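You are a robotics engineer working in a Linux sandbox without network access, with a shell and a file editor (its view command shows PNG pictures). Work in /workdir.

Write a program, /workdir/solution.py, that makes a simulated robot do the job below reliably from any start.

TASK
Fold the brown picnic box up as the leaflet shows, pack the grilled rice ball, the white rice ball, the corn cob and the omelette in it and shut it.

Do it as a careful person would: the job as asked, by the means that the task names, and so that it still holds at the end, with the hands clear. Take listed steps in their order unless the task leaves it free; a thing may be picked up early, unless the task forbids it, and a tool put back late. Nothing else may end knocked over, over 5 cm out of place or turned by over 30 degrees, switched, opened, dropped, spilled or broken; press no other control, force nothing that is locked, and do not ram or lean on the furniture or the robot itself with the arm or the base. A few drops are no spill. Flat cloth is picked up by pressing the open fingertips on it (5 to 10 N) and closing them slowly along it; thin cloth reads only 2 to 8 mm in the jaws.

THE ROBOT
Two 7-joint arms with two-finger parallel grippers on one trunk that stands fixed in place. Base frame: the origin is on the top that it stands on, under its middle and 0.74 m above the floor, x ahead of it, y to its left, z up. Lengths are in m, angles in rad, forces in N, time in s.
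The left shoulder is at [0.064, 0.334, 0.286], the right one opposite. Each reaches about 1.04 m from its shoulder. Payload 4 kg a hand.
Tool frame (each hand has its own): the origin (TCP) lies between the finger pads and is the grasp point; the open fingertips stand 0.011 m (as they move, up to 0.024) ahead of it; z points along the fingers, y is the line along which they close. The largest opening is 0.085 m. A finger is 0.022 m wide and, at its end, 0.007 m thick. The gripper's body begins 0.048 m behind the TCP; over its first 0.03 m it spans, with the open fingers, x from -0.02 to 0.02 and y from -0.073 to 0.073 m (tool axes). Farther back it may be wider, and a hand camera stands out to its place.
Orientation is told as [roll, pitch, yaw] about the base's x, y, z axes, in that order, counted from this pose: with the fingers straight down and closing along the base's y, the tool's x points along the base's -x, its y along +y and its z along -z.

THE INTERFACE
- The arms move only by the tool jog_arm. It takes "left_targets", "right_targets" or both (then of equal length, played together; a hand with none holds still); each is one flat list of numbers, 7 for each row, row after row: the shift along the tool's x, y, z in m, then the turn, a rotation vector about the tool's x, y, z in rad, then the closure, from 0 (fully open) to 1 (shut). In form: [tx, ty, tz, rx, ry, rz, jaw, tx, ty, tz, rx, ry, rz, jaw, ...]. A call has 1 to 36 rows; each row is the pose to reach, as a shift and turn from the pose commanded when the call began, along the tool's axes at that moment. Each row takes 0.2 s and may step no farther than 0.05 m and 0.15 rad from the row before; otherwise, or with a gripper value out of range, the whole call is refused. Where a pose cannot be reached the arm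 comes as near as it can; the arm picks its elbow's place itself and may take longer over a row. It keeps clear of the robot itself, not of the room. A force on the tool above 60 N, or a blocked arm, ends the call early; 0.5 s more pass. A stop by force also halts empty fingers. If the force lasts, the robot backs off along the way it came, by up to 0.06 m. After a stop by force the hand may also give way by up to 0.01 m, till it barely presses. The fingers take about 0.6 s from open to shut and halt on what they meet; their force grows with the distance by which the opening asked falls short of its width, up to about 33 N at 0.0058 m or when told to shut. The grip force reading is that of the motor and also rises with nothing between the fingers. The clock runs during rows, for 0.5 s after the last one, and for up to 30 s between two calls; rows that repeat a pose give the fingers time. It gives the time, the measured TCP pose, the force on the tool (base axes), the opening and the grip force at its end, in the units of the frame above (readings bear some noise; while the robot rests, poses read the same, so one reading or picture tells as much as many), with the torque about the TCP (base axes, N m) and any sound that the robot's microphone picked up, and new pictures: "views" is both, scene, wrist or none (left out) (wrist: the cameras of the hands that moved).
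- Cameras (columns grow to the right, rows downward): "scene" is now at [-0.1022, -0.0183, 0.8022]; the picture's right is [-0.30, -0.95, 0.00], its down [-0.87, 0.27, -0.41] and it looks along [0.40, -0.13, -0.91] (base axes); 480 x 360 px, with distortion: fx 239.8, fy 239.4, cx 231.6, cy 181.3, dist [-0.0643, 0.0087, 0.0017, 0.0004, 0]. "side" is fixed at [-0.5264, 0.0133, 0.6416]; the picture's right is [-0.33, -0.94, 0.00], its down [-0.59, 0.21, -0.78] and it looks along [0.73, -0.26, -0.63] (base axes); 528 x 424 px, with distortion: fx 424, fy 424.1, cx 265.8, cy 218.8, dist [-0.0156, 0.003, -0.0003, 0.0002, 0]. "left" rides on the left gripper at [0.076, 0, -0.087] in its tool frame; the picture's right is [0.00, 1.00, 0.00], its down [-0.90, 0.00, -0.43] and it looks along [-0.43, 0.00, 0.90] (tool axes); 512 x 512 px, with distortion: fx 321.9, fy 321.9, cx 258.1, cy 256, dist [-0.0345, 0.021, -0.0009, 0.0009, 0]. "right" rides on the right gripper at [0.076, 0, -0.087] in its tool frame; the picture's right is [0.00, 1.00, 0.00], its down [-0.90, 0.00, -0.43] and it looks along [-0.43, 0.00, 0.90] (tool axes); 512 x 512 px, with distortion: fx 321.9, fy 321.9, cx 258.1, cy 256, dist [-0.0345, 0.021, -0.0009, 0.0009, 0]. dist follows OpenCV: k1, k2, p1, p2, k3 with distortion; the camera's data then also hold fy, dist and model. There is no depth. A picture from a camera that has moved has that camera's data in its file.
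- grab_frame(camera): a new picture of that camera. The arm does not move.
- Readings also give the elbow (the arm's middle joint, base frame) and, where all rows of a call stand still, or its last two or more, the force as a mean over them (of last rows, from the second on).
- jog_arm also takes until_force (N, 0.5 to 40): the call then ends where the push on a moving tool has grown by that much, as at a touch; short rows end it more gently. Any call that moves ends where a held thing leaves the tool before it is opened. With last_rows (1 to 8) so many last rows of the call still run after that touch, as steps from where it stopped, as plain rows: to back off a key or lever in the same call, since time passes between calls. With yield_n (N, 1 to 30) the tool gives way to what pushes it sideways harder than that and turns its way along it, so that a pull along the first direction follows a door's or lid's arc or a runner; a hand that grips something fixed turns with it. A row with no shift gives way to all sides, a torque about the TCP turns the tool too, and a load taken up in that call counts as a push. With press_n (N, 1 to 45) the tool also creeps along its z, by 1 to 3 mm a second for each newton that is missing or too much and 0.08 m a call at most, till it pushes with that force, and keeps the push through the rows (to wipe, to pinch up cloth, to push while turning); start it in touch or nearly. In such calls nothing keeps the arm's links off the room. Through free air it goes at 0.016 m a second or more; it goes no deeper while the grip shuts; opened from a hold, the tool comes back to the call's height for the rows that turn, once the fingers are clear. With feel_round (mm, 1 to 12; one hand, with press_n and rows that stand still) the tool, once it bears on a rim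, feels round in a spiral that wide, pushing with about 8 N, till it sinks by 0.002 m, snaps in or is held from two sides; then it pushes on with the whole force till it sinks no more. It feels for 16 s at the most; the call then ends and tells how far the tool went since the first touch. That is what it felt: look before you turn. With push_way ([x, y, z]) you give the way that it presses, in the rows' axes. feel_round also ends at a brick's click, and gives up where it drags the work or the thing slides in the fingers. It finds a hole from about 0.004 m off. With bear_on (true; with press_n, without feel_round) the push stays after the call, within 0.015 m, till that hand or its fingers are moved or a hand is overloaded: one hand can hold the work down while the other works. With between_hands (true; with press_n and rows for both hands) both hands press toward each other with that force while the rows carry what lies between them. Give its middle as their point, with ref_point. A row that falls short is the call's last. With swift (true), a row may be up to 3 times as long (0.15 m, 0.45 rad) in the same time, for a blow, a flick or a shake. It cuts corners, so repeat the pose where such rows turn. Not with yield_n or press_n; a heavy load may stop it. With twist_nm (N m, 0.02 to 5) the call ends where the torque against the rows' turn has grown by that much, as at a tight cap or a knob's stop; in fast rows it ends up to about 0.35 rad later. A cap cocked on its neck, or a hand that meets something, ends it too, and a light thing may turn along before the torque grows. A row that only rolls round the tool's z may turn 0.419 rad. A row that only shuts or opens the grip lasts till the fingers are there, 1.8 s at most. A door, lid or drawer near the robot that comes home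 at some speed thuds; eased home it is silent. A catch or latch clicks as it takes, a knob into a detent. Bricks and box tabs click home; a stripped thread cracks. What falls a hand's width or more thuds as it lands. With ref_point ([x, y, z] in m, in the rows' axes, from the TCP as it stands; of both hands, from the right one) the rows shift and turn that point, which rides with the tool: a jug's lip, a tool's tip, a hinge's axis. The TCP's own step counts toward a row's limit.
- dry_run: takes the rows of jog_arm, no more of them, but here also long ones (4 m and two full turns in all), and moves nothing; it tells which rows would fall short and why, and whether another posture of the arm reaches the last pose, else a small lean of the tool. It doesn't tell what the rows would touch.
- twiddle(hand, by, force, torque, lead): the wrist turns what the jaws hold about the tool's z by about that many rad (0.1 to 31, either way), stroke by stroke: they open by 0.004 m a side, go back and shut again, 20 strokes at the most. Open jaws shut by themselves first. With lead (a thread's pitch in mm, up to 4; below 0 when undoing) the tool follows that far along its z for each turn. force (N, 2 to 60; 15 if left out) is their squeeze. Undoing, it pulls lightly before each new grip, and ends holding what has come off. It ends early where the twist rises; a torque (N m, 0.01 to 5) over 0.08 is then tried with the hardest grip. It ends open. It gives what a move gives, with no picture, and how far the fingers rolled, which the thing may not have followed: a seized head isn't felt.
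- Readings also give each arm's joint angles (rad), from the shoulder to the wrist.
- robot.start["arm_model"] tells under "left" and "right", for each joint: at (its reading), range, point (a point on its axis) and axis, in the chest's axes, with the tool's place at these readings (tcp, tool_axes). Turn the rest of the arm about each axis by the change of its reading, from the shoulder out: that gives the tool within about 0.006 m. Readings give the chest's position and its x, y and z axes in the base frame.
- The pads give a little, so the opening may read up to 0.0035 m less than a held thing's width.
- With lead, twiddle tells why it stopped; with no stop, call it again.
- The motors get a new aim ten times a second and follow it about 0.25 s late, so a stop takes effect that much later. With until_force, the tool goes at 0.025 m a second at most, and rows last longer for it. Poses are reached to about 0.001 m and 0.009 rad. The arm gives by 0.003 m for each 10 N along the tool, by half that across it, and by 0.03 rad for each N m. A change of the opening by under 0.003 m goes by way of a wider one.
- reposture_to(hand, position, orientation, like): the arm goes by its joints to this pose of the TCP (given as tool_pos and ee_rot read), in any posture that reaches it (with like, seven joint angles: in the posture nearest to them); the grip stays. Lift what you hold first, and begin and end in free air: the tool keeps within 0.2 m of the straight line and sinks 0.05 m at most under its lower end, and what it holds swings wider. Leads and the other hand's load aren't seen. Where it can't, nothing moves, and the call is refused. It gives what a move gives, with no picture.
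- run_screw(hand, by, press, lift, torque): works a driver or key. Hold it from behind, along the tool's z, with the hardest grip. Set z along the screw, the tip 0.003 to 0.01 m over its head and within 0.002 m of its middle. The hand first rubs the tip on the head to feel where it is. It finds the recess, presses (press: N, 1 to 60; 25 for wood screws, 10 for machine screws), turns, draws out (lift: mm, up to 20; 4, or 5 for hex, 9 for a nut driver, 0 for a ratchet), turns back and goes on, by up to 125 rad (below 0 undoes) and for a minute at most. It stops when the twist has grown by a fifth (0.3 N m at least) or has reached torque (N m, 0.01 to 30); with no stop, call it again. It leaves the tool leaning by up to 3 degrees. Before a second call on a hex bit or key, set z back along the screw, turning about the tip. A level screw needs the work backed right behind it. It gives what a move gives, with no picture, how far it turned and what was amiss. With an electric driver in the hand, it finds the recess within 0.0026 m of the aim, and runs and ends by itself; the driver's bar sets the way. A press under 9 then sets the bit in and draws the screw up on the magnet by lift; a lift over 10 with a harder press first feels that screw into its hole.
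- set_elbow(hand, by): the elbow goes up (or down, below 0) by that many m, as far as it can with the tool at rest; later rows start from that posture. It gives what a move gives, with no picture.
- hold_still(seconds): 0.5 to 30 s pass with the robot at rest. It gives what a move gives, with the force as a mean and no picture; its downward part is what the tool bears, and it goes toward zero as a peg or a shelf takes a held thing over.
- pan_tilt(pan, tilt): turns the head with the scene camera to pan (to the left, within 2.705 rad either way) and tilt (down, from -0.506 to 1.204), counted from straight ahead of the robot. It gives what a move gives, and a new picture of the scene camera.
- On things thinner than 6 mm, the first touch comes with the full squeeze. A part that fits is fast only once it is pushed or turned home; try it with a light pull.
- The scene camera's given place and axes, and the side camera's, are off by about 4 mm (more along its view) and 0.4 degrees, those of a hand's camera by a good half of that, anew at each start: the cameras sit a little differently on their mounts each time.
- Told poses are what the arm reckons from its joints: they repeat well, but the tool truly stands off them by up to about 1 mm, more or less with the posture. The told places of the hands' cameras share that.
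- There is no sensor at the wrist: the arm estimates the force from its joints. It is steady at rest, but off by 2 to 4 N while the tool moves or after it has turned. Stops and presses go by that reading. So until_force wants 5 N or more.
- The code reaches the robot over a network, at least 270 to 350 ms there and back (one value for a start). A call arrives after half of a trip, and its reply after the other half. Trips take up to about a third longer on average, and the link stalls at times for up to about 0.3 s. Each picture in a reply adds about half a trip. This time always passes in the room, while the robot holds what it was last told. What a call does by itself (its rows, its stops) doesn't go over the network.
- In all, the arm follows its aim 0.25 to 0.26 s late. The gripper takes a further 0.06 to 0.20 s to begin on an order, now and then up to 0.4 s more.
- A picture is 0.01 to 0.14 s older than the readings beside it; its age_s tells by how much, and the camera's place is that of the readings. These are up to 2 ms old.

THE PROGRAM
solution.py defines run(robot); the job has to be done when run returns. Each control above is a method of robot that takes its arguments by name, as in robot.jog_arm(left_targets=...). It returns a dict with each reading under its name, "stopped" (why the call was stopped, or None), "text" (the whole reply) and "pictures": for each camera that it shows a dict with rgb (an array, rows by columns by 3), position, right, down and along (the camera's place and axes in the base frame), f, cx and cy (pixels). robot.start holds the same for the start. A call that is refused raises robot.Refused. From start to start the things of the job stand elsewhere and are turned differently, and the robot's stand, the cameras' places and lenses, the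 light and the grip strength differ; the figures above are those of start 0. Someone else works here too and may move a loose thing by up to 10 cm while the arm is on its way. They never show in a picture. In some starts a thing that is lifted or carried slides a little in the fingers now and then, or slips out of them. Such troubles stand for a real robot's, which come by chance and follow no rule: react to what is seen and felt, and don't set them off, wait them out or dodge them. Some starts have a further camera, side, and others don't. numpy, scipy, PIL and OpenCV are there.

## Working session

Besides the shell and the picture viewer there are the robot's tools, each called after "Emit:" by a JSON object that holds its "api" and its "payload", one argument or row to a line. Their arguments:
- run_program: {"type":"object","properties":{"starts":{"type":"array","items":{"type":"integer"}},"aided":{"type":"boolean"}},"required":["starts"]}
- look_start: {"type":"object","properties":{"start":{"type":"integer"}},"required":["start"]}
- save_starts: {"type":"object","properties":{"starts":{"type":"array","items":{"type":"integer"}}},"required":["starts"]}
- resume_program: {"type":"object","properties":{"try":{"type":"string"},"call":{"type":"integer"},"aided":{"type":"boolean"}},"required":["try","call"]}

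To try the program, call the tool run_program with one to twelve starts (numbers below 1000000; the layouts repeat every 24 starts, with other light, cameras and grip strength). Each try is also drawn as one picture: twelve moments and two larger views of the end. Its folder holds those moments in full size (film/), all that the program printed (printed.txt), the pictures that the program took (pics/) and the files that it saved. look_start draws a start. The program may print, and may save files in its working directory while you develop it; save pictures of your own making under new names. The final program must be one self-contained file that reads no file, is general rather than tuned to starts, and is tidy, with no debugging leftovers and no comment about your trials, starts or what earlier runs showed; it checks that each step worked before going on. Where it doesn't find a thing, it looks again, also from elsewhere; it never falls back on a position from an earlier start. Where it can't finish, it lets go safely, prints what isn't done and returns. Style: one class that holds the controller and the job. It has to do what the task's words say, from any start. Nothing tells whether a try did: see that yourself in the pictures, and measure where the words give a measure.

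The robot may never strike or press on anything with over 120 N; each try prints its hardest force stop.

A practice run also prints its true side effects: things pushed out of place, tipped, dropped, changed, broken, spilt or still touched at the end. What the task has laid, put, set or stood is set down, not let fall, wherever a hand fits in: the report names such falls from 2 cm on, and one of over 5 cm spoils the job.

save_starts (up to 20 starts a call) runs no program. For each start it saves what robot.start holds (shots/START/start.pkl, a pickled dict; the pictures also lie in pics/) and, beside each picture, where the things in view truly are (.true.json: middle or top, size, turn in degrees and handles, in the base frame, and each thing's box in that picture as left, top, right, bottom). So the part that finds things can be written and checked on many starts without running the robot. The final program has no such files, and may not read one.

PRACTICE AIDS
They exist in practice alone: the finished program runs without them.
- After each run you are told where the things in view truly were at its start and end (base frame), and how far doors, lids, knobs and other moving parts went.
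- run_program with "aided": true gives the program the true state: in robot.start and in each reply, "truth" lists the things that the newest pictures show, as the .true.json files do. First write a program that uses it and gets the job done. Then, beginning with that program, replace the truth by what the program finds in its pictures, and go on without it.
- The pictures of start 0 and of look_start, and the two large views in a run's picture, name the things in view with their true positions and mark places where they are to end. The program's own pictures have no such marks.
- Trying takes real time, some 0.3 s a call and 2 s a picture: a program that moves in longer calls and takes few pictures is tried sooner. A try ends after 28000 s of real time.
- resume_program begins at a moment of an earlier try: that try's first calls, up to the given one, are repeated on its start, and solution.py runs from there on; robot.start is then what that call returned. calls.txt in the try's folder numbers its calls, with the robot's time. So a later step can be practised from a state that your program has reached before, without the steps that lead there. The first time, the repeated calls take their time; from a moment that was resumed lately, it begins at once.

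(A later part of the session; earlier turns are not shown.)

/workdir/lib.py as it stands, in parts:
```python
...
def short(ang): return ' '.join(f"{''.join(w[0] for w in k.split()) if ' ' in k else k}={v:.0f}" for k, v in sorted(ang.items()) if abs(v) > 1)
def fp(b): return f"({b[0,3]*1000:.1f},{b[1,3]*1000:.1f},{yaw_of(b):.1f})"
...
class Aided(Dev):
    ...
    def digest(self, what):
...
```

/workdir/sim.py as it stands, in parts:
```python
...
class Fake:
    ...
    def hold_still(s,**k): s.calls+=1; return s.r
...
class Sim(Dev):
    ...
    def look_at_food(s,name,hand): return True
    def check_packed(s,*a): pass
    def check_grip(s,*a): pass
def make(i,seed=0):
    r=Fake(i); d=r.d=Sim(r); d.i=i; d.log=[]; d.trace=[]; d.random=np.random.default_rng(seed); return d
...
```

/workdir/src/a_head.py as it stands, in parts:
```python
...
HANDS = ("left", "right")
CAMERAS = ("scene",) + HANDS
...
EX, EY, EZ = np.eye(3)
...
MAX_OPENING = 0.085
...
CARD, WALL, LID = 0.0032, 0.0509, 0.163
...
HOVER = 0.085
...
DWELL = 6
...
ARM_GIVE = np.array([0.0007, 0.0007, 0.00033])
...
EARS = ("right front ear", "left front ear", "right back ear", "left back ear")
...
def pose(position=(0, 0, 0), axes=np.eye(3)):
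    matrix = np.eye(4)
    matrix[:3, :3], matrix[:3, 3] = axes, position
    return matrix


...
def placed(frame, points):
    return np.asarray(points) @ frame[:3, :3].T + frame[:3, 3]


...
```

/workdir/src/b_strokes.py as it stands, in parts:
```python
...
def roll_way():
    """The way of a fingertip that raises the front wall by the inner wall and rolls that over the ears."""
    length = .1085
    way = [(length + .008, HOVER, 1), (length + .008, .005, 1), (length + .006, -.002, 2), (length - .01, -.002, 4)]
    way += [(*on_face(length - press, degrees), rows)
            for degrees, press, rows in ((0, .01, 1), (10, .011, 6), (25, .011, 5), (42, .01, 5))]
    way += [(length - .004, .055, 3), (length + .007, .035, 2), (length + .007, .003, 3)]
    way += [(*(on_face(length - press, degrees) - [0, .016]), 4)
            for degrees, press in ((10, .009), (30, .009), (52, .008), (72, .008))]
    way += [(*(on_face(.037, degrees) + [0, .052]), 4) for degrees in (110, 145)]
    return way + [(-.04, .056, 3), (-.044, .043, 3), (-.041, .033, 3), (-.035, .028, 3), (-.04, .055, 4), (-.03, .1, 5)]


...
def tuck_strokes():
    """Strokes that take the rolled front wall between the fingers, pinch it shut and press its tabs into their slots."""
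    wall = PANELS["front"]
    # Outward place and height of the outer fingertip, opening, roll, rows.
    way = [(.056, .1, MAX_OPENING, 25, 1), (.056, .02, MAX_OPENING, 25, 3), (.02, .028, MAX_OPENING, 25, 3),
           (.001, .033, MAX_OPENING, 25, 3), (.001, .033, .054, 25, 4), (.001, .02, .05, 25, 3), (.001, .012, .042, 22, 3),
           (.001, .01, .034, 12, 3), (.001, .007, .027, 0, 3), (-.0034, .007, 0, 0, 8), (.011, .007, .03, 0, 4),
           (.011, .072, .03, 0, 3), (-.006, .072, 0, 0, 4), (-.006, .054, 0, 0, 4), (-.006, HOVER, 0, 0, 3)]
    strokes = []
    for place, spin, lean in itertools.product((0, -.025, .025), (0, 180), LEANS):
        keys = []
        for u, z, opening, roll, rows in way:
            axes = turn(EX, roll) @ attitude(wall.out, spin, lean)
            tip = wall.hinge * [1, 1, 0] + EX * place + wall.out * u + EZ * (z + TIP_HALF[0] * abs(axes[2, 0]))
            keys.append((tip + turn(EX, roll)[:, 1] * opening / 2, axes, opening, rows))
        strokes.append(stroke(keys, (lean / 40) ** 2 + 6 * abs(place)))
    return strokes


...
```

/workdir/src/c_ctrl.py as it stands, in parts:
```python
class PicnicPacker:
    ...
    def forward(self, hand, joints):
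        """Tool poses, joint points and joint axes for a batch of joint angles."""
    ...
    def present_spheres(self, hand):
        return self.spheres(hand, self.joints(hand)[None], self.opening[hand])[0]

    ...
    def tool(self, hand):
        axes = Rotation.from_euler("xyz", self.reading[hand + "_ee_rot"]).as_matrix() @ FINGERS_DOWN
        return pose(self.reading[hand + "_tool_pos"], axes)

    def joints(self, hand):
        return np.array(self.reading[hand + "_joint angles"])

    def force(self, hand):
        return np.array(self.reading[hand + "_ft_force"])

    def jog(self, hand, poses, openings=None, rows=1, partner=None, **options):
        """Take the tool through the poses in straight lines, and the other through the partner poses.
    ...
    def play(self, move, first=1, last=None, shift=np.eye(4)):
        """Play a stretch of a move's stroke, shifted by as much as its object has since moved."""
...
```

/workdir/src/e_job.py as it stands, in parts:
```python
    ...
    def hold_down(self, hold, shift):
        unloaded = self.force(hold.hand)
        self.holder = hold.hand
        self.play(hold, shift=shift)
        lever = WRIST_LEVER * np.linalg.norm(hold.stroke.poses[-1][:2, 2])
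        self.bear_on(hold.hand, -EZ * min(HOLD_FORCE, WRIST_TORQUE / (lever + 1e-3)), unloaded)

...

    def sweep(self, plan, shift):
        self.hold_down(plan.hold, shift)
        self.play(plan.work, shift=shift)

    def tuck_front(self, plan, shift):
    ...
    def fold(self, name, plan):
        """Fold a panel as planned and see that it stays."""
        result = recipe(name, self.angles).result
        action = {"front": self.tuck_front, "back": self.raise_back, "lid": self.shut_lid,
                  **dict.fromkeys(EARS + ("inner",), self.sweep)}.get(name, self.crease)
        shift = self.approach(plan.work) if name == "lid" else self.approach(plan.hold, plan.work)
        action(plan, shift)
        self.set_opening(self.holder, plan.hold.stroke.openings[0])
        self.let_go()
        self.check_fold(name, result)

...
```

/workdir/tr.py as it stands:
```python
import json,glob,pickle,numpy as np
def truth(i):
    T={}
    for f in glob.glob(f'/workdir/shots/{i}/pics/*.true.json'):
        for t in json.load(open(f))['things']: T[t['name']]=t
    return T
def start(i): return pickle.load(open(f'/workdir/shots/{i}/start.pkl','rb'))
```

Emit:
{"api": "run_program", "payload": {
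  "starts": [5,13,18],
  "aided": true
}}

```text
start 5: the program ran to its end; ended at 396 s after 181 calls; force stops 0; side effects: none; picture: runs/051_start5/film.png
truly, at the start (base frame, m): brown picnic box middle [0.32, -0.366, 0.002], turned 67.0 degrees; grilled rice ball middle [0.591, -0.538, 0.025], turned 5.0 degrees; brown picnic box inside top [0.318, -0.365, 0.003], turned 67.0 degrees; white rice ball middle [0.662, -0.392, 0.025], turned -33.0 degrees; corn cob middle [0.626, -0.469, 0.026], turned -25.0 degrees; omelette middle [0.693, -0.322, 0.023], turned -19.0 degrees; leaflet middle [0.484, -0.069, 0.133], turned -47.0 degrees; brown picnic box inner wall middle [0.476, -0.431, 0.002], turned to -0.0 degrees (shut 90.0, open 0.0); brown picnic box wall top middle [0.45, -0.42, 0.002], turned to -0.0 degrees (shut 90.0, open 0.0); brown picnic box left front ear middle [0.38, -0.513, 0.002], turned to -0.0 degrees (shut 90.0, open 0.0); brown picnic box front wall middle [0.423, -0.409, 0.002], turned to -0.0 degrees (shut 90.0, open 0.0); pale serving board middle [0.642, -0.433, 0.006], turned -25.0 degrees; brown picnic box left side middle [0.276, -0.469, 0.002], turned to 0.0 degrees (shut 90.0, open 0.0); brown picnic box right front ear middle [0.467, -0.306, 0.002], turned to -0.0 degrees (shut 90.0, open 0.0); brown picnic box right side middle [0.363, -0.262, 0.002], turned to 0.0 degrees (shut 90.0, open 0.0); brown picnic box left back ear middle [0.173, -0.426, 0.002], turned to 0.0 degrees (shut 90.0, open 0.0)
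truly, at the end (base frame, m): brown picnic box middle [0.318, -0.338, 0.002], turned 66.0 degrees; grilled rice ball middle [0.591, -0.538, 0.025], turned 5.0 degrees; brown picnic box inside top [0.317, -0.337, 0.003], turned 66.0 degrees; white rice ball middle [0.662, -0.392, 0.025], turned -33.0 degrees; corn cob middle [0.626, -0.469, 0.026], turned -25.0 degrees; omelette middle [0.693, -0.322, 0.023], turned -19.0 degrees
truly, parts that move: brown picnic box inner wall turns from 90 (shut) to 0 (open) degrees: -0 at the start, -0.3 to 48.2 on the way, 25.5 at the end; brown picnic box wall top turns from 90 (shut) to 0 (open) degrees: -0 at the start, -0.6 to 96.3 on the way, 51.5 at the end; brown picnic box left front ear turns from 90 (shut) to 0 (open) degrees: -0 at the start, -70.9 to 96.1 on the way, 89.3 at the end; brown picnic box front wall turns from 90 (shut) to 0 (open) degrees: -0 at the start, -0.1 to 88.4 on the way, 46.8 at the end; brown picnic box left side turns from 90 (shut) to 0 (open) degrees: 0 at the start, 0 to 158.6 on the way, 91.5 at the end; brown picnic box right front ear turns from 90 (shut) to 0 (open) degrees: -0 at the start, -78.9 to 93.5 on the way, 89.2 at the end; brown picnic box right side turns from 90 (shut) to 0 (open) degrees: 0 at the start, 0 to 161.4 on the way, 91.2 at the end; brown picnic box left back ear turns from 90 (shut) to 0 (open) degrees: 0 at the start, -70.9 to 89.9 on the way, 89.7 at the end
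#45 ls 0.6 r(-157,-0)z(-0.1,0.2)x(-1.0,0.0) l(55,-0)z(-0.5,0.3)x(-0.7,-0.7) -> lbe=-38 lfe=-38 ls=82 drift(6.8,-0.5,-0.3) (322.7,-359.9,67.0)
#66 rs 0.6 l(157,0)z(0.1,-0.2)x(1.0,-0.0) r(-55,-0)z(0.2,0.3)x(-1.0,0.0) -> rbe=-45 rfe=-45 rs=83 drift(0.2,-1.0,-0.3) (323.7,-360.1,66.6)
#82 lfe 0.1 r(-147,-118)z(0.0,0.0)x(-0.0,-1.0) l(35,115)z(0.0,0.0)x(-0.7,-0.7) -> lfe=90 ls=89 drift(3.8,1.6,0.4) (323.7,-355.9,66.9)
#98 rbe 0.1 l(147,118)z(0.0,0.0)x(-0.0,-1.0) r(10,-170)z(0.0,0.0)x(-1.0,-0.0) -> rbe=94 rs=92 drift(-0.6,2.4,0.1) (321.2,-355.5,67.1)
#115 rfe 0.2 r(147,-118)z(0.0,0.0)x(-0.0,-1.0) l(-35,115)z(-0.3,-0.0)x(-0.7,-0.7) -> rbe=90 rfe=89 drift(5.2,3.0,-0.7) (320.6,-349.4,66.4)
#134 lbe 0.9 r(-147,132)z(0.0,0.5)x(-0.0,-0.9) l(35,190)z(-0.3,-0.0)x(-0.0,-1.0) -> lbe=90 ls=92 drift(3.9,1.4,-0.1) (321.0,-345.4,66.2)
#154 inner 0.9 r(-18,-214)z(0.5,-0.1)x(-0.0,-1.0) l(-18,40)z(-0.2,-0.3)x(-0.0,1.0) -> front=47 inner=26 ridge=52 drift(5.6,5.7,-0.1) (318.0,-338.0,66.1)
Trying again: BAD inner.
#154   recover inner 0.9 r(-18,-214)z(0.5,-0.1)x(-0.0,-1.0) l(-18,40)z(-0.2,-0.3)x(-0.0,1.0) (318.0,-338.0,66.1)
Stopped: the hands cannot get at the inner. Not done: inner, front, right wing, left wing, flap, back, grilled rice ball, white rice ball, corn cob, omelette, lid.
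#181 END front=47 inner=26 lbe=90 lfe=89 ls=92 ridge=52 rbe=90 rfe=89 rs=91 real 455 (318.0,-338.0,66.0)

start 13: the program ran to its end; ended at 503 s after 237 calls; force stops 0; side effects: picnic front is still touched; picnic roll is still touched; picnic inner is still touched; picture: runs/051_start13/film.png
truly, at the start (base frame, m): brown picnic box middle [0.288, -0.327, 0.002], turned 54.0 degrees; grilled rice ball middle [0.429, -0.551, 0.025], turned -38.0 degrees; brown picnic box inside top [0.286, -0.326, 0.003], turned 54.0 degrees; white rice ball middle [0.58, -0.493, 0.025], turned -76.0 degrees; corn cob middle [0.501, -0.524, 0.026], turned -68.0 degrees; omelette middle [0.651, -0.464, 0.023], turned -62.0 degrees; leaflet middle [0.383, 0.0, 0.133], turned -48.0 degrees; pale serving board middle [0.537, -0.51, 0.006], turned -68.0 degrees; brown picnic box left front ear middle [0.313, -0.484, 0.002], turned to -0.0 degrees (shut 90.0, open 0.0); brown picnic box inner wall middle [0.425, -0.427, 0.002], turned to -0.0 degrees (shut 90.0, open 0.0); brown picnic box wall top middle [0.402, -0.411, 0.002], turned to -0.0 degrees (shut 90.0, open 0.0); brown picnic box front wall middle [0.378, -0.394, 0.002], turned to -0.0 degrees (shut 90.0, open 0.0); brown picnic box right back ear middle [0.264, -0.171, 0.002], turned to 0.0 degrees (shut 90.0, open 0.0); brown picnic box right lid wing middle [0.168, -0.114, 0.002], turned to 0.0 degrees (shut 90.0, open 0.0); brown picnic box right side middle [0.354, -0.237, 0.002], turned to 0.0 degrees (shut 90.0, open 0.0); brown picnic box left side middle [0.222, -0.418, 0.002], turned to 0.0 degrees (shut 90.0, open 0.0)
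truly, at the end (base frame, m): brown picnic box middle [0.394, -0.48, 0.489], turned -28.0 degrees; grilled rice ball middle [0.429, -0.551, 0.025], turned -38.0 degrees; brown picnic box inside top [0.395, -0.478, 0.49], turned -28.0 degrees; white rice ball middle [0.58, -0.493, 0.025], turned -76.0 degrees; corn cob middle [0.501, -0.524, 0.026], turned -68.0 degrees; omelette middle [0.651, -0.464, 0.023], turned -62.0 degrees; brown picnic box inner wall middle [0.322, -0.507, 0.536], turned to 112.4 degrees (shut 90.0, open 0.0); brown picnic box front wall middle [0.322, -0.534, 0.524], turned to 74.8 degrees (shut 90.0, open 0.0); brown picnic box wall top middle [0.305, -0.522, 0.544], turned to 9.3 degrees (shut 90.0, open 0.0); brown picnic box right front ear middle [0.362, -0.544, 0.564], turned to 89.2 degrees (shut 90.0, open 0.0); brown picnic box left front ear middle [0.295, -0.509, 0.481], turned to 89.2 degrees (shut 90.0, open 0.0); brown picnic box right side middle [0.433, -0.491, 0.569], turned to 91.9 degrees (shut 90.0, open 0.0); brown picnic box left side middle [0.331, -0.438, 0.442], turned to 91.9 degrees (shut 90.0, open 0.0); brown picnic box right back ear middle [0.471, -0.421, 0.53], turned to 88.7 degrees (shut 90.0, open 0.0); brown picnic box left back ear middle [0.402, -0.386, 0.445], turned to 89.2 degrees (shut 90.0, open 0.0); brown picnic box back wall middle [0.466, -0.396, 0.467], turned to 4.2 degrees (shut 90.0, open 0.0)
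truly, parts that move: brown picnic box left front ear turns from 90 (shut) to 0 (open) degrees: -0 at the start, -69.9 to 92.8 on the way, 89.2 at the end; brown picnic box inner wall turns from 90 (shut) to 0 (open) degrees: -0 at the start, -0.5 to 122.6 on the way, 112.4 at the end; brown picnic box wall top turns from 90 (shut) to 0 (open) degrees: -0 at the start, -0.7 to 96.4 on the way, 9.3 at the end; brown picnic box front wall turns from 90 (shut) to 0 (open) degrees: -0 at the start, -0.1 to 88.6 on the way, 74.8 at the end; brown picnic box right back ear turns from 90 (shut) to 0 (open) degrees: 0 at the start, -78.9 to 92.1 on the way, 88.7 at the end; brown picnic box right lid wing turns from 90 (shut) to 0 (open) degrees: 0 at the start, 0 to 0.2 on the way, 0.2 at the end; brown picnic box right side turns from 90 (shut) to 0 (open) degrees: 0 at the start, 0 to 161.5 on the way, 91.9 at the end; brown picnic box left side turns from 90 (shut) to 0 (open) degrees: 0 at the start, 0 to 158.2 on the way, 91.9 at the end
#44 rs 0.9 l(157,0)z(0.1,-0.2)x(-1.0,0.0) r(-55,-0)z(0.3,0.5)x(0.1,-0.9) -> rbe=-45 rfe=-45 rs=83 drift(-0.9,-0.9,-0.2) (287.9,-328.6,53.6)
#57   shift 4 miss (-0.9,0.6,-0.2) (343.0,-301.0,61.5)
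#77 ls 1.2 r(-157,-0)z(-0.1,0.2)x(-1.0,0.0) l(55,-35)z(0.0,-0.7)x(1.0,-0.0) -> lbe=-35 lfe=-35 ls=82 drift(4.7,4.5,-1.2) (341.3,-294.7,60.2)
#94 lfe 0.2 r(-147,-118)z(0.0,0.0)x(-0.0,-1.0) l(-10,190)z(0.0,0.0)x(0.7,0.7) -> lfe=90 ls=90 drift(1.5,1.5,-0.0) (340.8,-292.6,60.1)
#110 rbe 0.4 l(147,118)z(-0.0,-0.2)x(-0.0,1.0) r(-35,-170)z(0.0,0.0)x(0.7,-0.7) -> rbe=90 drift(-1.1,1.9,0.1) (338.6,-292.8,60.2)
#128 rfe 0.4 r(147,-118)z(0.0,0.2)x(-0.0,-1.0) l(10,115)z(0.0,0.0)x(-0.7,0.7) -> rfe=90 drift(1.2,0.9,-0.1) (338.4,-291.3,60.2)
#142   shift 9 miss (0.1,-0.7,-0.0) (143.0,-165.7,44.1)
#160 lbe 0.3 l(-147,118)z(0.0,0.0)x(0.0,1.0) r(35,-170)z(-0.3,0.2)x(1.0,0.0) -> lbe=90 drift(0.8,0.4,-0.3) (143.3,-164.8,43.8)
#178 inner 0.7 r(0,-214)z(-0.5,-0.1)x(-0.0,-1.0) l(0,70)z(0.0,0.0)x(-1.0,0.0) -> front=48 inner=27 ridge=52 drift(1.5,2.6,0.2) (142.7,-161.9,43.9)
#208 front 0.6 r(-6,-99)z(-0.5,0.4)x(0.9,0.2) l(-0,60)z(0.3,-0.2)x(-0.7,0.7) -> back=18 front=70 inner=106 ridge=15 drift(0.1,-15.4,0.3) (153.5,-172.9,44.2)
Trying again: BAD front.
#208   recover front 0.6 r(-6,-99)z(-0.5,0.4)x(0.9,0.2) l(-0,60)z(0.3,-0.2)x(-0.7,0.7) (153.5,-172.9,44.2)
Stopped: the box is not where it was. Not done: front, right wing, left wing, flap, back, grilled rice ball, white rice ball, corn cob, omelette, lid.
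#237 END back=4 front=75 inner=112 lbe=89 lfe=89 ls=92 ridge=9 rbe=89 rfe=89 rs=92 real 608 (385.2,-468.0,-39.8)

start 18: the program ran to its end; ended at 549 s after 275 calls; force stops 1, the hardest at 60 N; side effects: none; picture: runs/051_start18/film.png
truly, at the start (base frame, m): brown picnic box middle [0.29, -0.365, 0.002], turned 47.0 degrees; grilled rice ball middle [0.578, -0.338, 0.025], turned -138.0 degrees; brown picnic box inside top [0.288, -0.364, 0.003], turned 47.0 degrees; white rice ball middle [0.61, -0.497, 0.025], turned -176.0 degrees; corn cob middle [0.592, -0.414, 0.026], turned -168.0 degrees; omelette middle [0.626, -0.572, 0.023], turned -162.0 degrees; leaflet middle [0.413, -0.004, 0.133], turned -32.0 degrees; brown picnic box inner wall middle [0.413, -0.481, 0.002], turned to -0.0 degrees (shut 90.0, open 0.0); brown picnic box wall top middle [0.393, -0.462, 0.002], turned to -0.0 degrees (shut 90.0, open 0.0); brown picnic box front wall middle [0.372, -0.442, 0.002], turned to -0.0 degrees (shut 90.0, open 0.0); brown picnic box right back ear middle [0.285, -0.207, 0.002], turned to 0.0 degrees (shut 90.0, open 0.0); brown picnic box right lid wing middle [0.197, -0.139, 0.002], turned to 0.0 degrees (shut 90.0, open 0.0); brown picnic box right front ear middle [0.448, -0.36, 0.002], turned to -0.0 degrees (shut 90.0, open 0.0); brown picnic box left front ear middle [0.295, -0.524, 0.002], turned to -0.0 degrees (shut 90.0, open 0.0); brown picnic box right side middle [0.366, -0.283, 0.002], turned to 0.0 degrees (shut 90.0, open 0.0); pale serving board middle [0.601, -0.452, 0.006], turned -168.0 degrees
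truly, at the end (base frame, m): brown picnic box middle [0.411, -0.569, 0.002], turned 132.0 degrees; grilled rice ball middle [0.578, -0.338, 0.025], turned -138.0 degrees; brown picnic box inside top [0.41, -0.57, 0.003], turned 132.0 degrees; white rice ball middle [0.61, -0.497, 0.025], turned -176.0 degrees; corn cob middle [0.592, -0.414, 0.026], turned -168.0 degrees; omelette middle [0.626, -0.572, 0.023], turned -162.0 degrees
truly, parts that move: brown picnic box inner wall turns from 90 (shut) to 0 (open) degrees: -0 at the start, -0.3 to 118.9 on the way, 70.9 at the end; brown picnic box wall top turns from 90 (shut) to 0 (open) degrees: -0 at the start, -0.6 to 96.4 on the way, 17.2 at the end; brown picnic box front wall turns from 90 (shut) to 0 (open) degrees: -0 at the start, -0.2 to 88.5 on the way, 48.1 at the end; brown picnic box right back ear turns from 90 (shut) to 0 (open) degrees: 0 at the start, -78.9 to 92.3 on the way, 88.8 at the end; brown picnic box right lid wing turns from 90 (shut) to 0 (open) degrees: 0 at the start, 0 to 0.6 on the way, 0.6 at the end; brown picnic box right front ear turns from 90 (shut) to 0 (open) degrees: -0 at the start, -78.9 to 100.7 on the way, 89.9 at the end; brown picnic box left front ear turns from 90 (shut) to 0 (open) degrees: -0 at the start, -69.8 to 96.1 on the way, 89.5 at the end; brown picnic box right side turns from 90 (shut) to 0 (open) degrees: 0 at the start, 0 to 161.6 on the way, 91.8 at the end
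#51 rs 0.9 l(157,35)z(0.1,0.0)x(1.0,-0.0) r(-55,35)z(0.3,0.5)x(-1.0,0.1) -> rbe=-45 rfe=-45 rs=83 drift(0.0,-0.3,-0.2) (290.1,-365.1,46.6)
#65   shift 2 miss (0.4,0.5,-0.0) (317.9,-378.5,54.6)
Trying again: the right hand was stopped (stopped in row 11 (left hand): the force on the tool passed its limit at 60 N (the readings are from after the stop); the commanded pose is now the measured one).
#80   recover ls 0.9 r(-157,-0)z(-0.1,0.2)x(-1.0,0.0) l(10,0)z(-0.5,-0.3)x(0.9,-0.1) (317.8,-378.5,54.6) 80:STOP stopped in row 11 (left hand): the force on the tool passed its limit 
#111 ls 1.0 r(-157,35)z(-0.1,0.5)x(-1.0,0.0) l(55,35)z(0.0,-0.3)x(1.0,-0.0) -> lbe=-36 lfe=-36 ls=82 drift(4.7,6.1,-0.1) (316.0,-366.6,54.3)
#126 rbe 0.1 l(147,118)z(0.0,0.0)x(-0.0,-1.0) r(10,-115)z(0.0,0.0)x(0.7,-0.7) -> rbe=90 drift(-0.9,1.7,-0.0) (314.0,-366.4,54.3)
#143 lfe 0.2 r(-147,-118)z(-0.0,0.2)x(-0.0,-1.0) l(35,190)z(0.0,0.0)x(0.7,-0.7) -> lfe=89 ls=90 drift(1.2,2.6,0.1) (312.6,-363.9,54.4)
#160 rfe 0.4 r(147,-118)z(0.0,0.0)x(-0.0,-1.0) l(10,190)z(-0.3,0.2)x(0.7,-0.7) -> rfe=94 drift(2.3,3.3,-0.4) (311.3,-360.2,54.1)
#176   shift 8 miss (0.2,-0.3,-0.1) (381.7,-542.3,42.0)
#197 lbe 0.5 r(-147,125)z(-0.0,0.2)x(-0.0,-1.0) l(35,190)z(-0.2,-0.3)x(-0.7,-0.7) -> lbe=89 drift(2.8,5.4,-0.1) (380.1,-536.4,42.0)
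#216 inner 0.5 r(-0,-214)z(0.2,-0.1)x(-0.0,-1.0) l(0,55)z(0.0,-0.5)x(-1.0,0.0) -> front=47 inner=26 ridge=52 drift(-0.2,4.1,-0.1) (377.2,-533.5,41.8) 208:STOP stopped in row 4 (left hand): the arm was blocked (hand on something o
#247 front 0.2 r(-0,-99)z(0.0,0.4)x(-1.0,0.0) l(40,160)z(0.0,-0.3)x(-1.0,0.0) -> front=56 inner=117 lid=10 ridge=3 drift(0.0,-0.6,-0.2) (377.3,-533.9,41.6)
Trying again: BAD front.
#247   recover front 0.2 r(-0,-99)z(0.0,0.4)x(-1.0,0.0) l(40,160)z(0.0,-0.3)x(-1.0,0.0) (377.3,-533.9,41.6)
Stopped: the box is not where it was. Not done: front, right wing, left wing, flap, back, grilled rice ball, white rice ball, corn cob, omelette, lid.
#275 END back=3 front=58 inner=119 lbe=89 lfe=91 ls=92 lid=4 rbe=89 rfe=91 rs=92 real 673 (411.0,-569.0,132.0)
```

```bash
cd /workdir; python3 - <<'EOF'
p='sim.py'; s=open(p).read()
s=s.replace("    def check_packed(s,*a): pass","    def check_packed(s,name,hand): f=s.foods.pop(name); s.packed[name]=f._replace(frame=np.linalg.inv(s.box)@f.frame)")
open(p,'w').write(s)
p='src/b_strokes.py'; s=open(p).read()
s=s.replace("(-.041, .033, 3), (-.035, .028, 3), (-.04, .055, 4), (-.03, .1, 5)]","(-.041, .033, 3), (-.025, .026, 4), (-.04, .055, 4), (-.03, .1, 5)]")
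s=s.replace('''(.02, .028, MAX_OPENING, 25, 3),
           (.001, .033, MAX_OPENING, 25, 3), (.001, .033, .054, 25, 4), (.001, .02, .05, 25, 3),''','''(.02, .033, MAX_OPENING, 26, 3),
           (0, .041, MAX_OPENING, 28, 3), (0, .042, .052, 28, 5), (.001, .02, .049, 25, 4),''')
open(p,'w').write(s)
p='src/e_job.py'; s=open(p).read()
s=s.replace('''    def sweep(self, plan, shift):
        self.hold_down(plan.hold, shift)
        self.play(plan.work, shift=shift)
''','''    def turn_ear(self, plan, shift):
        self.hold_down(plan.hold, shift)
        self.play(plan.work, shift=shift)

    def roll_front(self, plan, shift):
        self.hold_down(plan.hold, shift)
        self.play(plan.work, last=-2, shift=shift)
        self.reading = self.robot.hold_still(seconds=DWELL)
        self.play(plan.work, first=-2, shift=shift)
''')
s=s.replace('''{"front": self.tuck_front, "back": self.raise_back, "lid": self.shut_lid,
                  **dict.fromkeys(EARS + ("inner",), self.sweep)}''','''{"inner": self.roll_front, "front": self.tuck_front, "back": self.raise_back, "lid": self.shut_lid,
                  **dict.fromkeys(EARS, self.turn_ear)}''')
open(p,'w').write(s)
EOF
cat > er.py <<'EOF'


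def run(robot):
    d = Aided(robot); d.opening = dict(left=0, right=0)
    for c in CAMERAS: r = robot.grab_frame(camera=c); d.things += r['truth']
    try: robot.grab_frame(camera='side')
    except Exception: pass
    d.digest('x'); print(short(d.angles), fp(d.box))
    a, b = d.present_spheres('left'), d.present_spheres('right'); D = np.linalg.norm(a[:, None, :3] - b[:, :3], axis=-1) - a[:, None, 3] - b[:, 3]
    print(D.min(), np.unravel_index(D.argmin(), D.shape))
    for h in HANDS: print(h, d.box[:3,:3].T @ d.force(h), placed(np.linalg.inv(d.box) @ d.tool(h), [0, 0, .024]), d.joints(h))
EOF
./mk er.py; sed -n 70,84p runs/051_start18/calls.txt
```

```text
70 165.4 s reposture_to
71 167.3 s reposture_to
72 167.6 s grab_frame
73 168.0 s grab_frame
74 168.5 s grab_frame
75 170.2 s jog_arm
76 171.8 s jog_arm
77 173.4 s jog_arm
78 175.1 s jog_arm
79 176.6 s jog_arm
80 179.6 s jog_arm
81 181.0 s jog_arm
82 182.3 s jog_arm
83 184.5 s jog_arm
84 185.9 s jog_arm
```

Emit:
{"api": "resume_program", "payload": {
  "try": "051_start18",
  "call": 80,
  "aided": true
}}

```text
start 18: the program ran to its end; ended at 183 s after 7 calls; force stops 1, the hardest at 60 N; side effects: picnic is still touched; picture: runs/052_start18/film.png
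truly, at the start (base frame, m): brown picnic box middle [0.29, -0.365, 0.002], turned 47.0 degrees; grilled rice ball middle [0.578, -0.338, 0.025], turned -138.0 degrees; brown picnic box inside top [0.288, -0.364, 0.003], turned 47.0 degrees; white rice ball middle [0.61, -0.497, 0.025], turned -176.0 degrees; corn cob middle [0.592, -0.414, 0.026], turned -168.0 degrees; omelette middle [0.626, -0.572, 0.023], turned -162.0 degrees; leaflet middle [0.413, -0.004, 0.133], turned -32.0 degrees; brown picnic box inner wall middle [0.413, -0.481, 0.002], turned to -0.0 degrees (shut 90.0, open 0.0); brown picnic box wall top middle [0.393, -0.462, 0.002], turned to -0.0 degrees (shut 90.0, open 0.0); brown picnic box front wall middle [0.372, -0.442, 0.002], turned to -0.0 degrees (shut 90.0, open 0.0); brown picnic box right back ear middle [0.285, -0.207, 0.002], turned to 0.0 degrees (shut 90.0, open 0.0); brown picnic box right lid wing middle [0.197, -0.139, 0.002], turned to 0.0 degrees (shut 90.0, open 0.0); brown picnic box right front ear middle [0.448, -0.36, 0.002], turned to -0.0 degrees (shut 90.0, open 0.0); brown picnic box left front ear middle [0.295, -0.524, 0.002], turned to -0.0 degrees (shut 90.0, open 0.0); brown picnic box right side middle [0.366, -0.283, 0.002], turned to 0.0 degrees (shut 90.0, open 0.0); pale serving board middle [0.601, -0.452, 0.006], turned -168.0 degrees
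truly, at the end (base frame, m): brown picnic box middle [0.321, -0.375, 0.002], turned 54.0 degrees; grilled rice ball middle [0.578, -0.338, 0.025], turned -138.0 degrees; brown picnic box inside top [0.32, -0.374, 0.003], turned 54.0 degrees; white rice ball middle [0.61, -0.497, 0.025], turned -176.0 degrees; corn cob middle [0.592, -0.414, 0.026], turned -168.0 degrees; omelette middle [0.626, -0.572, 0.023], turned -162.0 degrees; brown picnic box left side middle [0.256, -0.466, 0.002], turned to 0.0 degrees (shut 90.0, open 0.0); brown picnic box right side middle [0.372, -0.304, 0.027], turned to 89.8 degrees (shut 90.0, open 0.0); brown picnic box back wall middle [0.23, -0.309, 0.002], turned to 0.0 degrees (shut 90.0, open 0.0); brown picnic box left front ear middle [0.348, -0.531, 0.002], turned to 0.2 degrees (shut 90.0, open 0.0); brown picnic box front wall middle [0.413, -0.44, 0.002], turned to 0.1 degrees (shut 90.0, open 0.0); brown picnic box left back ear middle [0.165, -0.401, 0.002], turned to 0.4 degrees (shut 90.0, open 0.0); brown picnic box right back ear middle [0.3, -0.228, 0.027], turned to -44.9 degrees (shut 90.0, open 0.0); brown picnic box right front ear middle [0.468, -0.348, 0.027], turned to -44.7 degrees (shut 90.0, open 0.0); brown picnic box wall top middle [0.436, -0.457, 0.002], turned to -0.0 degrees (shut 90.0, open 0.0); brown picnic box inner wall middle [0.459, -0.474, 0.002], turned to -0.0 degrees (shut 90.0, open 0.0)
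truly, parts that move: brown picnic box inner wall turns from 90 (shut) to 0 (open) degrees: -0 at the start, -0 to -0 on the way, -0 at the end; brown picnic box wall top turns from 90 (shut) to 0 (open) degrees: -0 at the start, -0 to -0 on the way, -0 at the end; brown picnic box front wall turns from 90 (shut) to 0 (open) degrees: -0 at the start, -0 to 0.2 on the way, 0.1 at the end; brown picnic box right back ear turns from 90 (shut) to 0 (open) degrees: 0 at the start, -78.9 to 0.1 on the way, -44.9 at the end; brown picnic box right lid wing turns from 90 (shut) to 0 (open) degrees: 0 at the start, 0 to 0 on the way, 0 at the end; brown picnic box right front ear turns from 90 (shut) to 0 (open) degrees: -0 at the start, -78.9 to -0 on the way, -44.7 at the end; brown picnic box left front ear turns from 90 (shut) to 0 (open) degrees: -0 at the start, -0 to 0.2 on the way, 0.2 at the end; brown picnic box right side turns from 90 (shut) to 0 (open) degrees: 0 at the start, 0 to 161.6 on the way, 89.8 at the end
rbe=-45 rfe=-45 rs=90 (321.4,-374.7,54.3)
0.09853117177407614 (np.int64(14), np.int64(14))
left [ 2.098  2.736 -1.1  ] [0.01  0.    0.009] [ 0.845  1.072 -0.433  1.344  0.072  0.262 -1.983]
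right [-2.326  0.669 -2.   ] [-0.15   0.     0.002] [-0.703  0.62  -0.073  2.279  0.267  0.504 -1.813]
```

```bash
cd /workdir; cat > er.py <<'EOF'


def run(robot):
    d = Aided(robot); d.opening = dict(left=0, right=0); h = 'left'
    d.things = robot.start['truth']
    for c in CAMERAS: r = robot.grab_frame(camera=c); d.things += r['truth']
    d.digest('x'); unloaded = d.force(h)
    def show(): print(d.box[:3,:3].T @ d.force(h), *((placed(np.linalg.inv(d.box) @ T, [0, 0, .024]) * 1000).round(1) for T in (d.tool(h), d.aim[h])), d.reading['stopped'], d.joints(h)[5])
    show()
    d.jog(h, [pose(-EZ * (HOVER - CARD)) @ d.aim[h]], rows=3); show()
    axes = d.aim[h][:3, :3]
    for _ in range(4):
        missing = -EZ * 38 + d.force(h) - unloaded
        d.jog(h, [pose(axes @ (ARM_GIVE * (missing @ axes))) @ d.aim[h]] * 2, rows=2); show()
    print(d.reading['text'][:400])
EOF
./mk er.py
```

```text
(no output)
```

Emit:
{"api": "resume_program", "payload": {
  "try": "051_start18",
  "call": 74,
  "aided": true
}}

```text
start 18: the program ran to its end; ended at 179 s after 10 calls; force stops 0; side effects: picnic is still touched; picture: runs/053_start18/film.png
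truly, at the start (base frame, m): brown picnic box middle [0.29, -0.365, 0.002], turned 47.0 degrees; grilled rice ball middle [0.578, -0.338, 0.025], turned -138.0 degrees; brown picnic box inside top [0.288, -0.364, 0.003], turned 47.0 degrees; white rice ball middle [0.61, -0.497, 0.025], turned -176.0 degrees; corn cob middle [0.592, -0.414, 0.026], turned -168.0 degrees; omelette middle [0.626, -0.572, 0.023], turned -162.0 degrees; leaflet middle [0.413, -0.004, 0.133], turned -32.0 degrees; brown picnic box inner wall middle [0.413, -0.481, 0.002], turned to -0.0 degrees (shut 90.0, open 0.0); brown picnic box wall top middle [0.393, -0.462, 0.002], turned to -0.0 degrees (shut 90.0, open 0.0); brown picnic box front wall middle [0.372, -0.442, 0.002], turned to -0.0 degrees (shut 90.0, open 0.0); brown picnic box right back ear middle [0.285, -0.207, 0.002], turned to 0.0 degrees (shut 90.0, open 0.0); brown picnic box right lid wing middle [0.197, -0.139, 0.002], turned to 0.0 degrees (shut 90.0, open 0.0); brown picnic box right front ear middle [0.448, -0.36, 0.002], turned to -0.0 degrees (shut 90.0, open 0.0); brown picnic box left front ear middle [0.295, -0.524, 0.002], turned to -0.0 degrees (shut 90.0, open 0.0); brown picnic box right side middle [0.366, -0.283, 0.002], turned to 0.0 degrees (shut 90.0, open 0.0); pale serving board middle [0.601, -0.452, 0.006], turned -168.0 degrees
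truly, at the end (base frame, m): brown picnic box middle [0.318, -0.379, 0.001], turned 54.0 degrees; grilled rice ball middle [0.578, -0.338, 0.025], turned -138.0 degrees; brown picnic box inside top [0.316, -0.378, 0.003], turned 54.0 degrees; white rice ball middle [0.61, -0.497, 0.025], turned -176.0 degrees; corn cob middle [0.592, -0.414, 0.026], turned -168.0 degrees; omelette middle [0.626, -0.572, 0.023], turned -162.0 degrees; brown picnic box right side middle [0.368, -0.308, 0.027], turned to 89.8 degrees (shut 90.0, open 0.0); brown picnic box back wall middle [0.226, -0.313, 0.002], turned to 0.1 degrees (shut 90.0, open 0.0); brown picnic box left side middle [0.253, -0.47, 0.002], turned to 0.2 degrees (shut 90.0, open 0.0); brown picnic box front wall middle [0.409, -0.444, 0.002], turned to 0.2 degrees (shut 90.0, open 0.0); brown picnic box right back ear middle [0.296, -0.232, 0.027], turned to -44.9 degrees (shut 90.0, open 0.0); brown picnic box right front ear middle [0.465, -0.352, 0.027], turned to -44.7 degrees (shut 90.0, open 0.0); brown picnic box wall top middle [0.433, -0.461, 0.002], turned to 0.0 degrees (shut 90.0, open 0.0); brown picnic box left front ear middle [0.344, -0.535, 0.002], turned to 0.2 degrees (shut 90.0, open 0.0); brown picnic box left back ear middle [0.162, -0.405, 0.002], turned to 0.4 degrees (shut 90.0, open 0.0); brown picnic box inner wall middle [0.456, -0.477, 0.002], turned to -0.0 degrees (shut 90.0, open 0.0)
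truly, parts that move: brown picnic box inner wall turns from 90 (shut) to 0 (open) degrees: -0 at the start, -0 to -0 on the way, -0 at the end; brown picnic box wall top turns from 90 (shut) to 0 (open) degrees: -0 at the start, -0 to -0 on the way, 0 at the end; brown picnic box front wall turns from 90 (shut) to 0 (open) degrees: -0 at the start, -0 to 0.2 on the way, 0.2 at the end; brown picnic box right back ear turns from 90 (shut) to 0 (open) degrees: 0 at the start, -78.9 to 0.1 on the way, -44.9 at the end; brown picnic box right lid wing turns from 90 (shut) to 0 (open) degrees: 0 at the start, 0 to 0 on the way, 0 at the end; brown picnic box right front ear turns from 90 (shut) to 0 (open) degrees: -0 at the start, -78.9 to -0 on the way, -44.7 at the end; brown picnic box left front ear turns from 90 (shut) to 0 (open) degrees: -0 at the start, -0 to 0.2 on the way, 0.2 at the end; brown picnic box right side turns from 90 (shut) to 0 (open) degrees: 0 at the start, 0 to 161.6 on the way, 89.8 at the end
[-0.113  1.883 -3.8  ] [ 9.8  0.2 91. ] [ 9.8  0.2 91. ] None 0.501
[ 1.307  2.648 -3.9  ] [9.7 0.1 9.3] [9.8 0.2 9.2] None 0.354
[-3.653  4.273 12.7  ] [10.  -0.   8.2] [16.2  3.9 -7.9] None 0.307
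[-2.361  5.561 20.7  ] [10.   0.   8.1] [ 17.    7.5 -17. ] None 0.284
[-2.981  3.156 26.7  ] [10.1  0.1  8. ] [ 17.5  11.2 -22.9] None 0.258
[-0.946  3.745 30.2  ] [10.   0.3  7.8] [ 16.7  12.8 -25.9] None 0.25
clock: 179.0
left_tool_pos: [0.3241, -0.3563, 0.0273]
left_ee_rot: [0.365, -0.513, -2.288]
left_ft_force: [-3.6, 1.4, 30.2]
left_mean force: [-3.64, 1.39, 30.23]
left_moment: [-1.01, -0.16, 0.33]
left_gripper_width: 0.0
left_grip_force: 25.8
left_joint angles: [0.845, 1.079, -0.442, 1.344, 0.08, 0.25, -1.986]
left_elbow: [0.3099, 0.0579, 0.4868]
right_tool_pos: [0.2325, -0.5084, 0.1103]
right_ee_r
```

```bash
cd /workdir; cat > er.py <<'EOF'


def run(robot):
    d = Aided(robot); d.opening = dict(left=0, right=0); h = 'left'
    d.things = robot.start['truth']
    for c in CAMERAS: r = robot.grab_frame(camera=c); d.things += r['truth']
    d.digest('x'); unloaded = d.force(h); log = []
    def show():
        log.append({s: (d.joints(s), d.aim[s], d.force(s), d.reading[s + '_moment']) for s in HANDS})
        print(*((d.box[:3,:3].T @ d.force(s)).round(0) for s in HANDS), *((placed(np.linalg.inv(d.box) @ T, [0, 0, .024]) * 1000).round(1) for T in (d.tool(h), d.tool('right'))), str(d.reading['stopped'])[:30])
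    show()
    d.jog(h, [pose(-EZ * (HOVER - CARD)) @ d.aim[h]], rows=3)
    axes = d.aim[h][:3, :3]
    for _ in range(4):
        missing = -EZ * 38 + d.force(h) - unloaded
        d.jog(h, [pose(axes @ (ARM_GIVE * (missing @ axes))) @ d.aim[h]] * 2, rows=2)
    show(); d.reading = robot.hold_still(seconds=3); show()
    d.jog('right', [pose(-EZ * (HOVER + .002)) @ d.aim['right']], rows=3); show()
    for _ in range(5):
        d.jog('right', [pose(d.box[:3, 0] * .0046) @ d.aim['right']], rows=2); show()
    pickle.dump(log, open('log.pkl', 'wb'))
EOF
./mk er.py
```

```text
(no output)
```

Emit:
{"api": "resume_program", "payload": {
  "try": "051_start18",
  "call": 74,
  "aided": true
}}

```text
start 18: the program ran to its end; ended at 191 s after 17 calls; force stops 0; side effects: picnic is still touched; picnic left side is still touched; picture: runs/054_start18/film.png
truly, at the start (base frame, m): brown picnic box middle [0.29, -0.365, 0.002], turned 47.0 degrees; grilled rice ball middle [0.578, -0.338, 0.025], turned -138.0 degrees; brown picnic box inside top [0.288, -0.364, 0.003], turned 47.0 degrees; white rice ball middle [0.61, -0.497, 0.025], turned -176.0 degrees; corn cob middle [0.592, -0.414, 0.026], turned -168.0 degrees; omelette middle [0.626, -0.572, 0.023], turned -162.0 degrees; leaflet middle [0.413, -0.004, 0.133], turned -32.0 degrees; brown picnic box inner wall middle [0.413, -0.481, 0.002], turned to -0.0 degrees (shut 90.0, open 0.0); brown picnic box wall top middle [0.393, -0.462, 0.002], turned to -0.0 degrees (shut 90.0, open 0.0); brown picnic box front wall middle [0.372, -0.442, 0.002], turned to -0.0 degrees (shut 90.0, open 0.0); brown picnic box right back ear middle [0.285, -0.207, 0.002], turned to 0.0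 degrees (shut 90.0, open 0.0); brown picnic box right lid wing middle [0.197, -0.139, 0.002], turned to 0.0 degrees (shut 90.0, open 0.0); brown picnic box right front ear middle [0.448, -0.36, 0.002], turned to -0.0 degrees (shut 90.0, open 0.0); brown picnic box left front ear middle [0.295, -0.524, 0.002], turned to -0.0 degrees (shut 90.0, open 0.0); brown picnic box right side middle [0.366, -0.283, 0.002], turned to 0.0 degrees (shut 90.0, open 0.0); pale serving board middle [0.601, -0.452, 0.006], turned -168.0 degrees
truly, at the end (base frame, m): brown picnic box middle [0.321, -0.375, 0.001], turned 54.0 degrees; grilled rice ball middle [0.578, -0.338, 0.025], turned -138.0 degrees; brown picnic box inside top [0.319, -0.374, 0.003], turned 54.0 degrees; white rice ball middle [0.61, -0.497, 0.025], turned -176.0 degrees; corn cob middle [0.592, -0.414, 0.026], turned -168.0 degrees; omelette middle [0.626, -0.572, 0.023], turned -162.0 degrees; brown picnic box left side middle [0.255, -0.466, 0.002], turned to 0.1 degrees (shut 90.0, open 0.0); brown picnic box right side middle [0.371, -0.305, 0.027], turned to 89.8 degrees (shut 90.0, open 0.0); brown picnic box back wall middle [0.229, -0.31, 0.002], turned to 0.1 degrees (shut 90.0, open 0.0); brown picnic box left front ear middle [0.347, -0.532, 0.002], turned to 0.2 degrees (shut 90.0, open 0.0); brown picnic box front wall middle [0.412, -0.441, 0.002], turned to 0.2 degrees (shut 90.0, open 0.0); brown picnic box left back ear middle [0.165, -0.401, 0.002], turned to 0.4 degrees (shut 90.0, open 0.0); brown picnic box right back ear middle [0.299, -0.228, 0.027], turned to -44.9 degrees (shut 90.0, open 0.0); brown picnic box right front ear middle [0.468, -0.349, 0.027], turned to -44.7 degrees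 (shut 90.0, open 0.0); brown picnic box wall top middle [0.435, -0.457, 0.002], turned to -0.0 degrees (shut 90.0, open 0.0); brown picnic box inner wall middle [0.458, -0.474, 0.002], turned to -0.0 degrees (shut 90.0, open 0.0)
truly, parts that move: brown picnic box inner wall turns from 90 (shut) to 0 (open) degrees: -0 at the start, -0 to -0 on the way, -0 at the end; brown picnic box wall top turns from 90 (shut) to 0 (open) degrees: -0 at the start, -0 to -0 on the way, -0 at the end; brown picnic box front wall turns from 90 (shut) to 0 (open) degrees: -0 at the start, -0 to 0.2 on the way, 0.2 at the end; brown picnic box right back ear turns from 90 (shut) to 0 (open) degrees: 0 at the start, -44.9 to 0 on the way, -44.9 at the end; brown picnic box right lid wing turns from 90 (shut) to 0 (open) degrees: 0 at the start, 0 to 0 on the way, 0 at the end; brown picnic box right front ear turns from 90 (shut) to 0 (open) degrees: -0 at the start, -44.7 to -0 on the way, -44.7 at the end; brown picnic box left front ear turns from 90 (shut) to 0 (open) degrees: -0 at the start, -0 to 0.2 on the way, 0.2 at the end; brown picnic box right side turns from 90 (shut) to 0 (open) degrees: 0 at the start, 0 to 89.8 on the way, 89.8 at the end
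[-0.  2. -4.] [-2. -1. -2.] [ 9.9  0.4 90.7] [-156.7    0.    86.8] None
[-1.  3. 30.] [-2. -0. -2.] [10.   0.4  7.7] [-156.7    0.    87. ] None
[-1.  3. 30.] [-2.  0. -2.] [10.   0.4  7.7] [-156.7   -0.    87. ] None
[-1.  4. 30.] [-3.  0.  6.] [10.1  0.3  7.7] [-157.4    0.2    1.4] None
[-1.  4. 30.] [-7. -1.  5.] [10.1  0.3  7.7] [-153.9   -0.3    1.3] None
[-1.  3. 30.] [-7.  0.  4.] [10.1  0.3  7.7] [-149.1   -0.5    1.3] None
[-1.  4. 30.] [-15.  -1.   4.] [10.1  0.3  7.7] [-148.4   -0.3    1.7] None
[ 1.  4. 31.] [-21.  -1.   4.] [11.8  0.1  7.7] [-146.8   -0.4    1.7] None
[ 5.  6. 32.] [-25.  -2.   3.] [14.1 -0.1  7.8] [-143.9   -0.3    1.7] None
```

```bash
cd /workdir; export OMP_NUM_THREADS=1; cat > t6.py <<'EOF'
from sim import *
d=make(18); log=pickle.load(open('runs/054_start18/log.pkl','rb'))
for h,idx in (('left',[1,7,8]),('right',[3,6,7,8])):
    q0,a0,f0,m0=log[0][h]; e0=d.forward(h,q0[None])[0][0]; base=np.r_[e0[:3,3]-a0[:3,3],Rotation.from_matrix(e0[:3,:3]@a0[:3,:3].T).as_rotvec()]
    for i in idx:
        q,a,f,m=log[i][h]; T,P,A=(x[0] for x in d.forward(h,q[None]))
        J=np.concatenate([np.cross(A,T[:3,3]-P),A],1).T
        dx=np.r_[T[:3,3]-a[:3,3],Rotation.from_matrix(T[:3,:3]@a[:3,:3].T).as_rotvec()]-base
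        w=np.r_[f-f0,np.array(m)-m0]; tau=J.T@w
        B=np.stack([J[:,:4]@tau[:4],J[:,4:]@tau[4:]],1); W=np.array([1,1,1,.2,.2,.2])
        c=np.linalg.lstsq(B*W[:,None],dx*W,rcond=None)[0]
        print(h,i,'tau',tau.round(1),'k',(1/c).round(),'dx',(dx*1000).round(1),'model',(B@[1/1000,1/250]*1000).round(1))
EOF
python3 t6.py
```

```text
left 1 tau [  0.9 -23.   -8.9 -11.2  -1.   -5.1  -0. ] k [ 697. -845.] dx [  5.5 -11.2  31.6 -44.3 -18.5   3.3] model [  6.  -15.8  24.9 -49.2 -19.6   8.5]
left 7 tau [ -0.  -23.5  -8.1 -11.   -0.8  -4.8   0.1] k [ 666. -430.] dx [  6.3 -10.4  32.1 -42.  -19.9   3.2] model [  6.9 -15.   24.7 -47.8 -21.1   8.1]
left 8 tau [ -1.6 -23.3  -6.6  -9.8  -0.5  -4.    0.2] k [ 605. -214.] dx [  8.3  -8.1  32.3 -36.8 -23.7   3.7] model [  7.7 -13.1  23.4 -43.2 -21.    7.9]
right 3 tau [-0.1 -1.8  0.2  0.5  0.2  0.8  0.1] k [318. 398.] dx [-0.4 -1.1  1.5  0.6  1.1 -4.1] model [-0.9  0.1  0.7  0.2  2.1  0.7]
right 6 tau [-3.2 -2.1  4.7 -0.5  2.   1.1 -0.1] k [653. 274.] dx [-3.  -3.8  1.7 -9.1  6.  -4.9] model [-2.7 -3.   0.9 -3.9  4.9  0.4]
right 7 tau [-4.5 -2.1  6.8 -0.6  3.   1.5 -0. ] k [603. 262.] dx [ -4.3  -6.3   1.7 -14.4   9.   -4.4] model [-4.  -4.2  1.1 -5.1  7.5  1.3]
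right 8 tau [-5.5 -2.2  8.2 -0.9  3.6  1.7 -0.1] k [624. 226.] dx [ -5.4  -7.5   1.8 -17.6  12.7  -4.4] model [-4.5 -5.2  1.1 -6.4  8.4  1.1]
```

```bash
cd /workdir; export OMP_NUM_THREADS=1; cat >> t6.py <<'EOF'
        BB=globals().setdefault('BB',[]); BB.append((J*tau*W[:,None],dx*W))
A_=np.concatenate([b[0] for b in BB]); y=np.concatenate([b[1] for b in BB]); c=optimize.nnls(A_,y)[0]; print(1/(c+1e-9)); print(((A_@c-y)*1000).reshape(-1,6).round(1))
EOF
python3 t6.py | tail -8
```

```text
[3.294e+02 5.430e+02 1.706e+03 1.000e+09 1.792e+02 7.163e+02 2.123e+02]
[[-1.9 -0.9 -0.   0.6 -1.  -0.5]
 [-0.4 -0.8 -0.   0.2 -1.1 -0.2]
 [ 1.1 -1.3 -0.9 -0.5 -0.6  0.4]
 [ 0.6  0.4 -0.7 -0.5 -0.5  1. ]
 [ 0.4 -0.7 -0.6  0.7 -1.   0.7]
 [ 0.4  0.  -0.5  1.5 -1.3  0.7]
 [ 0.6 -0.1 -0.6  1.8 -1.9  0.5]]
```

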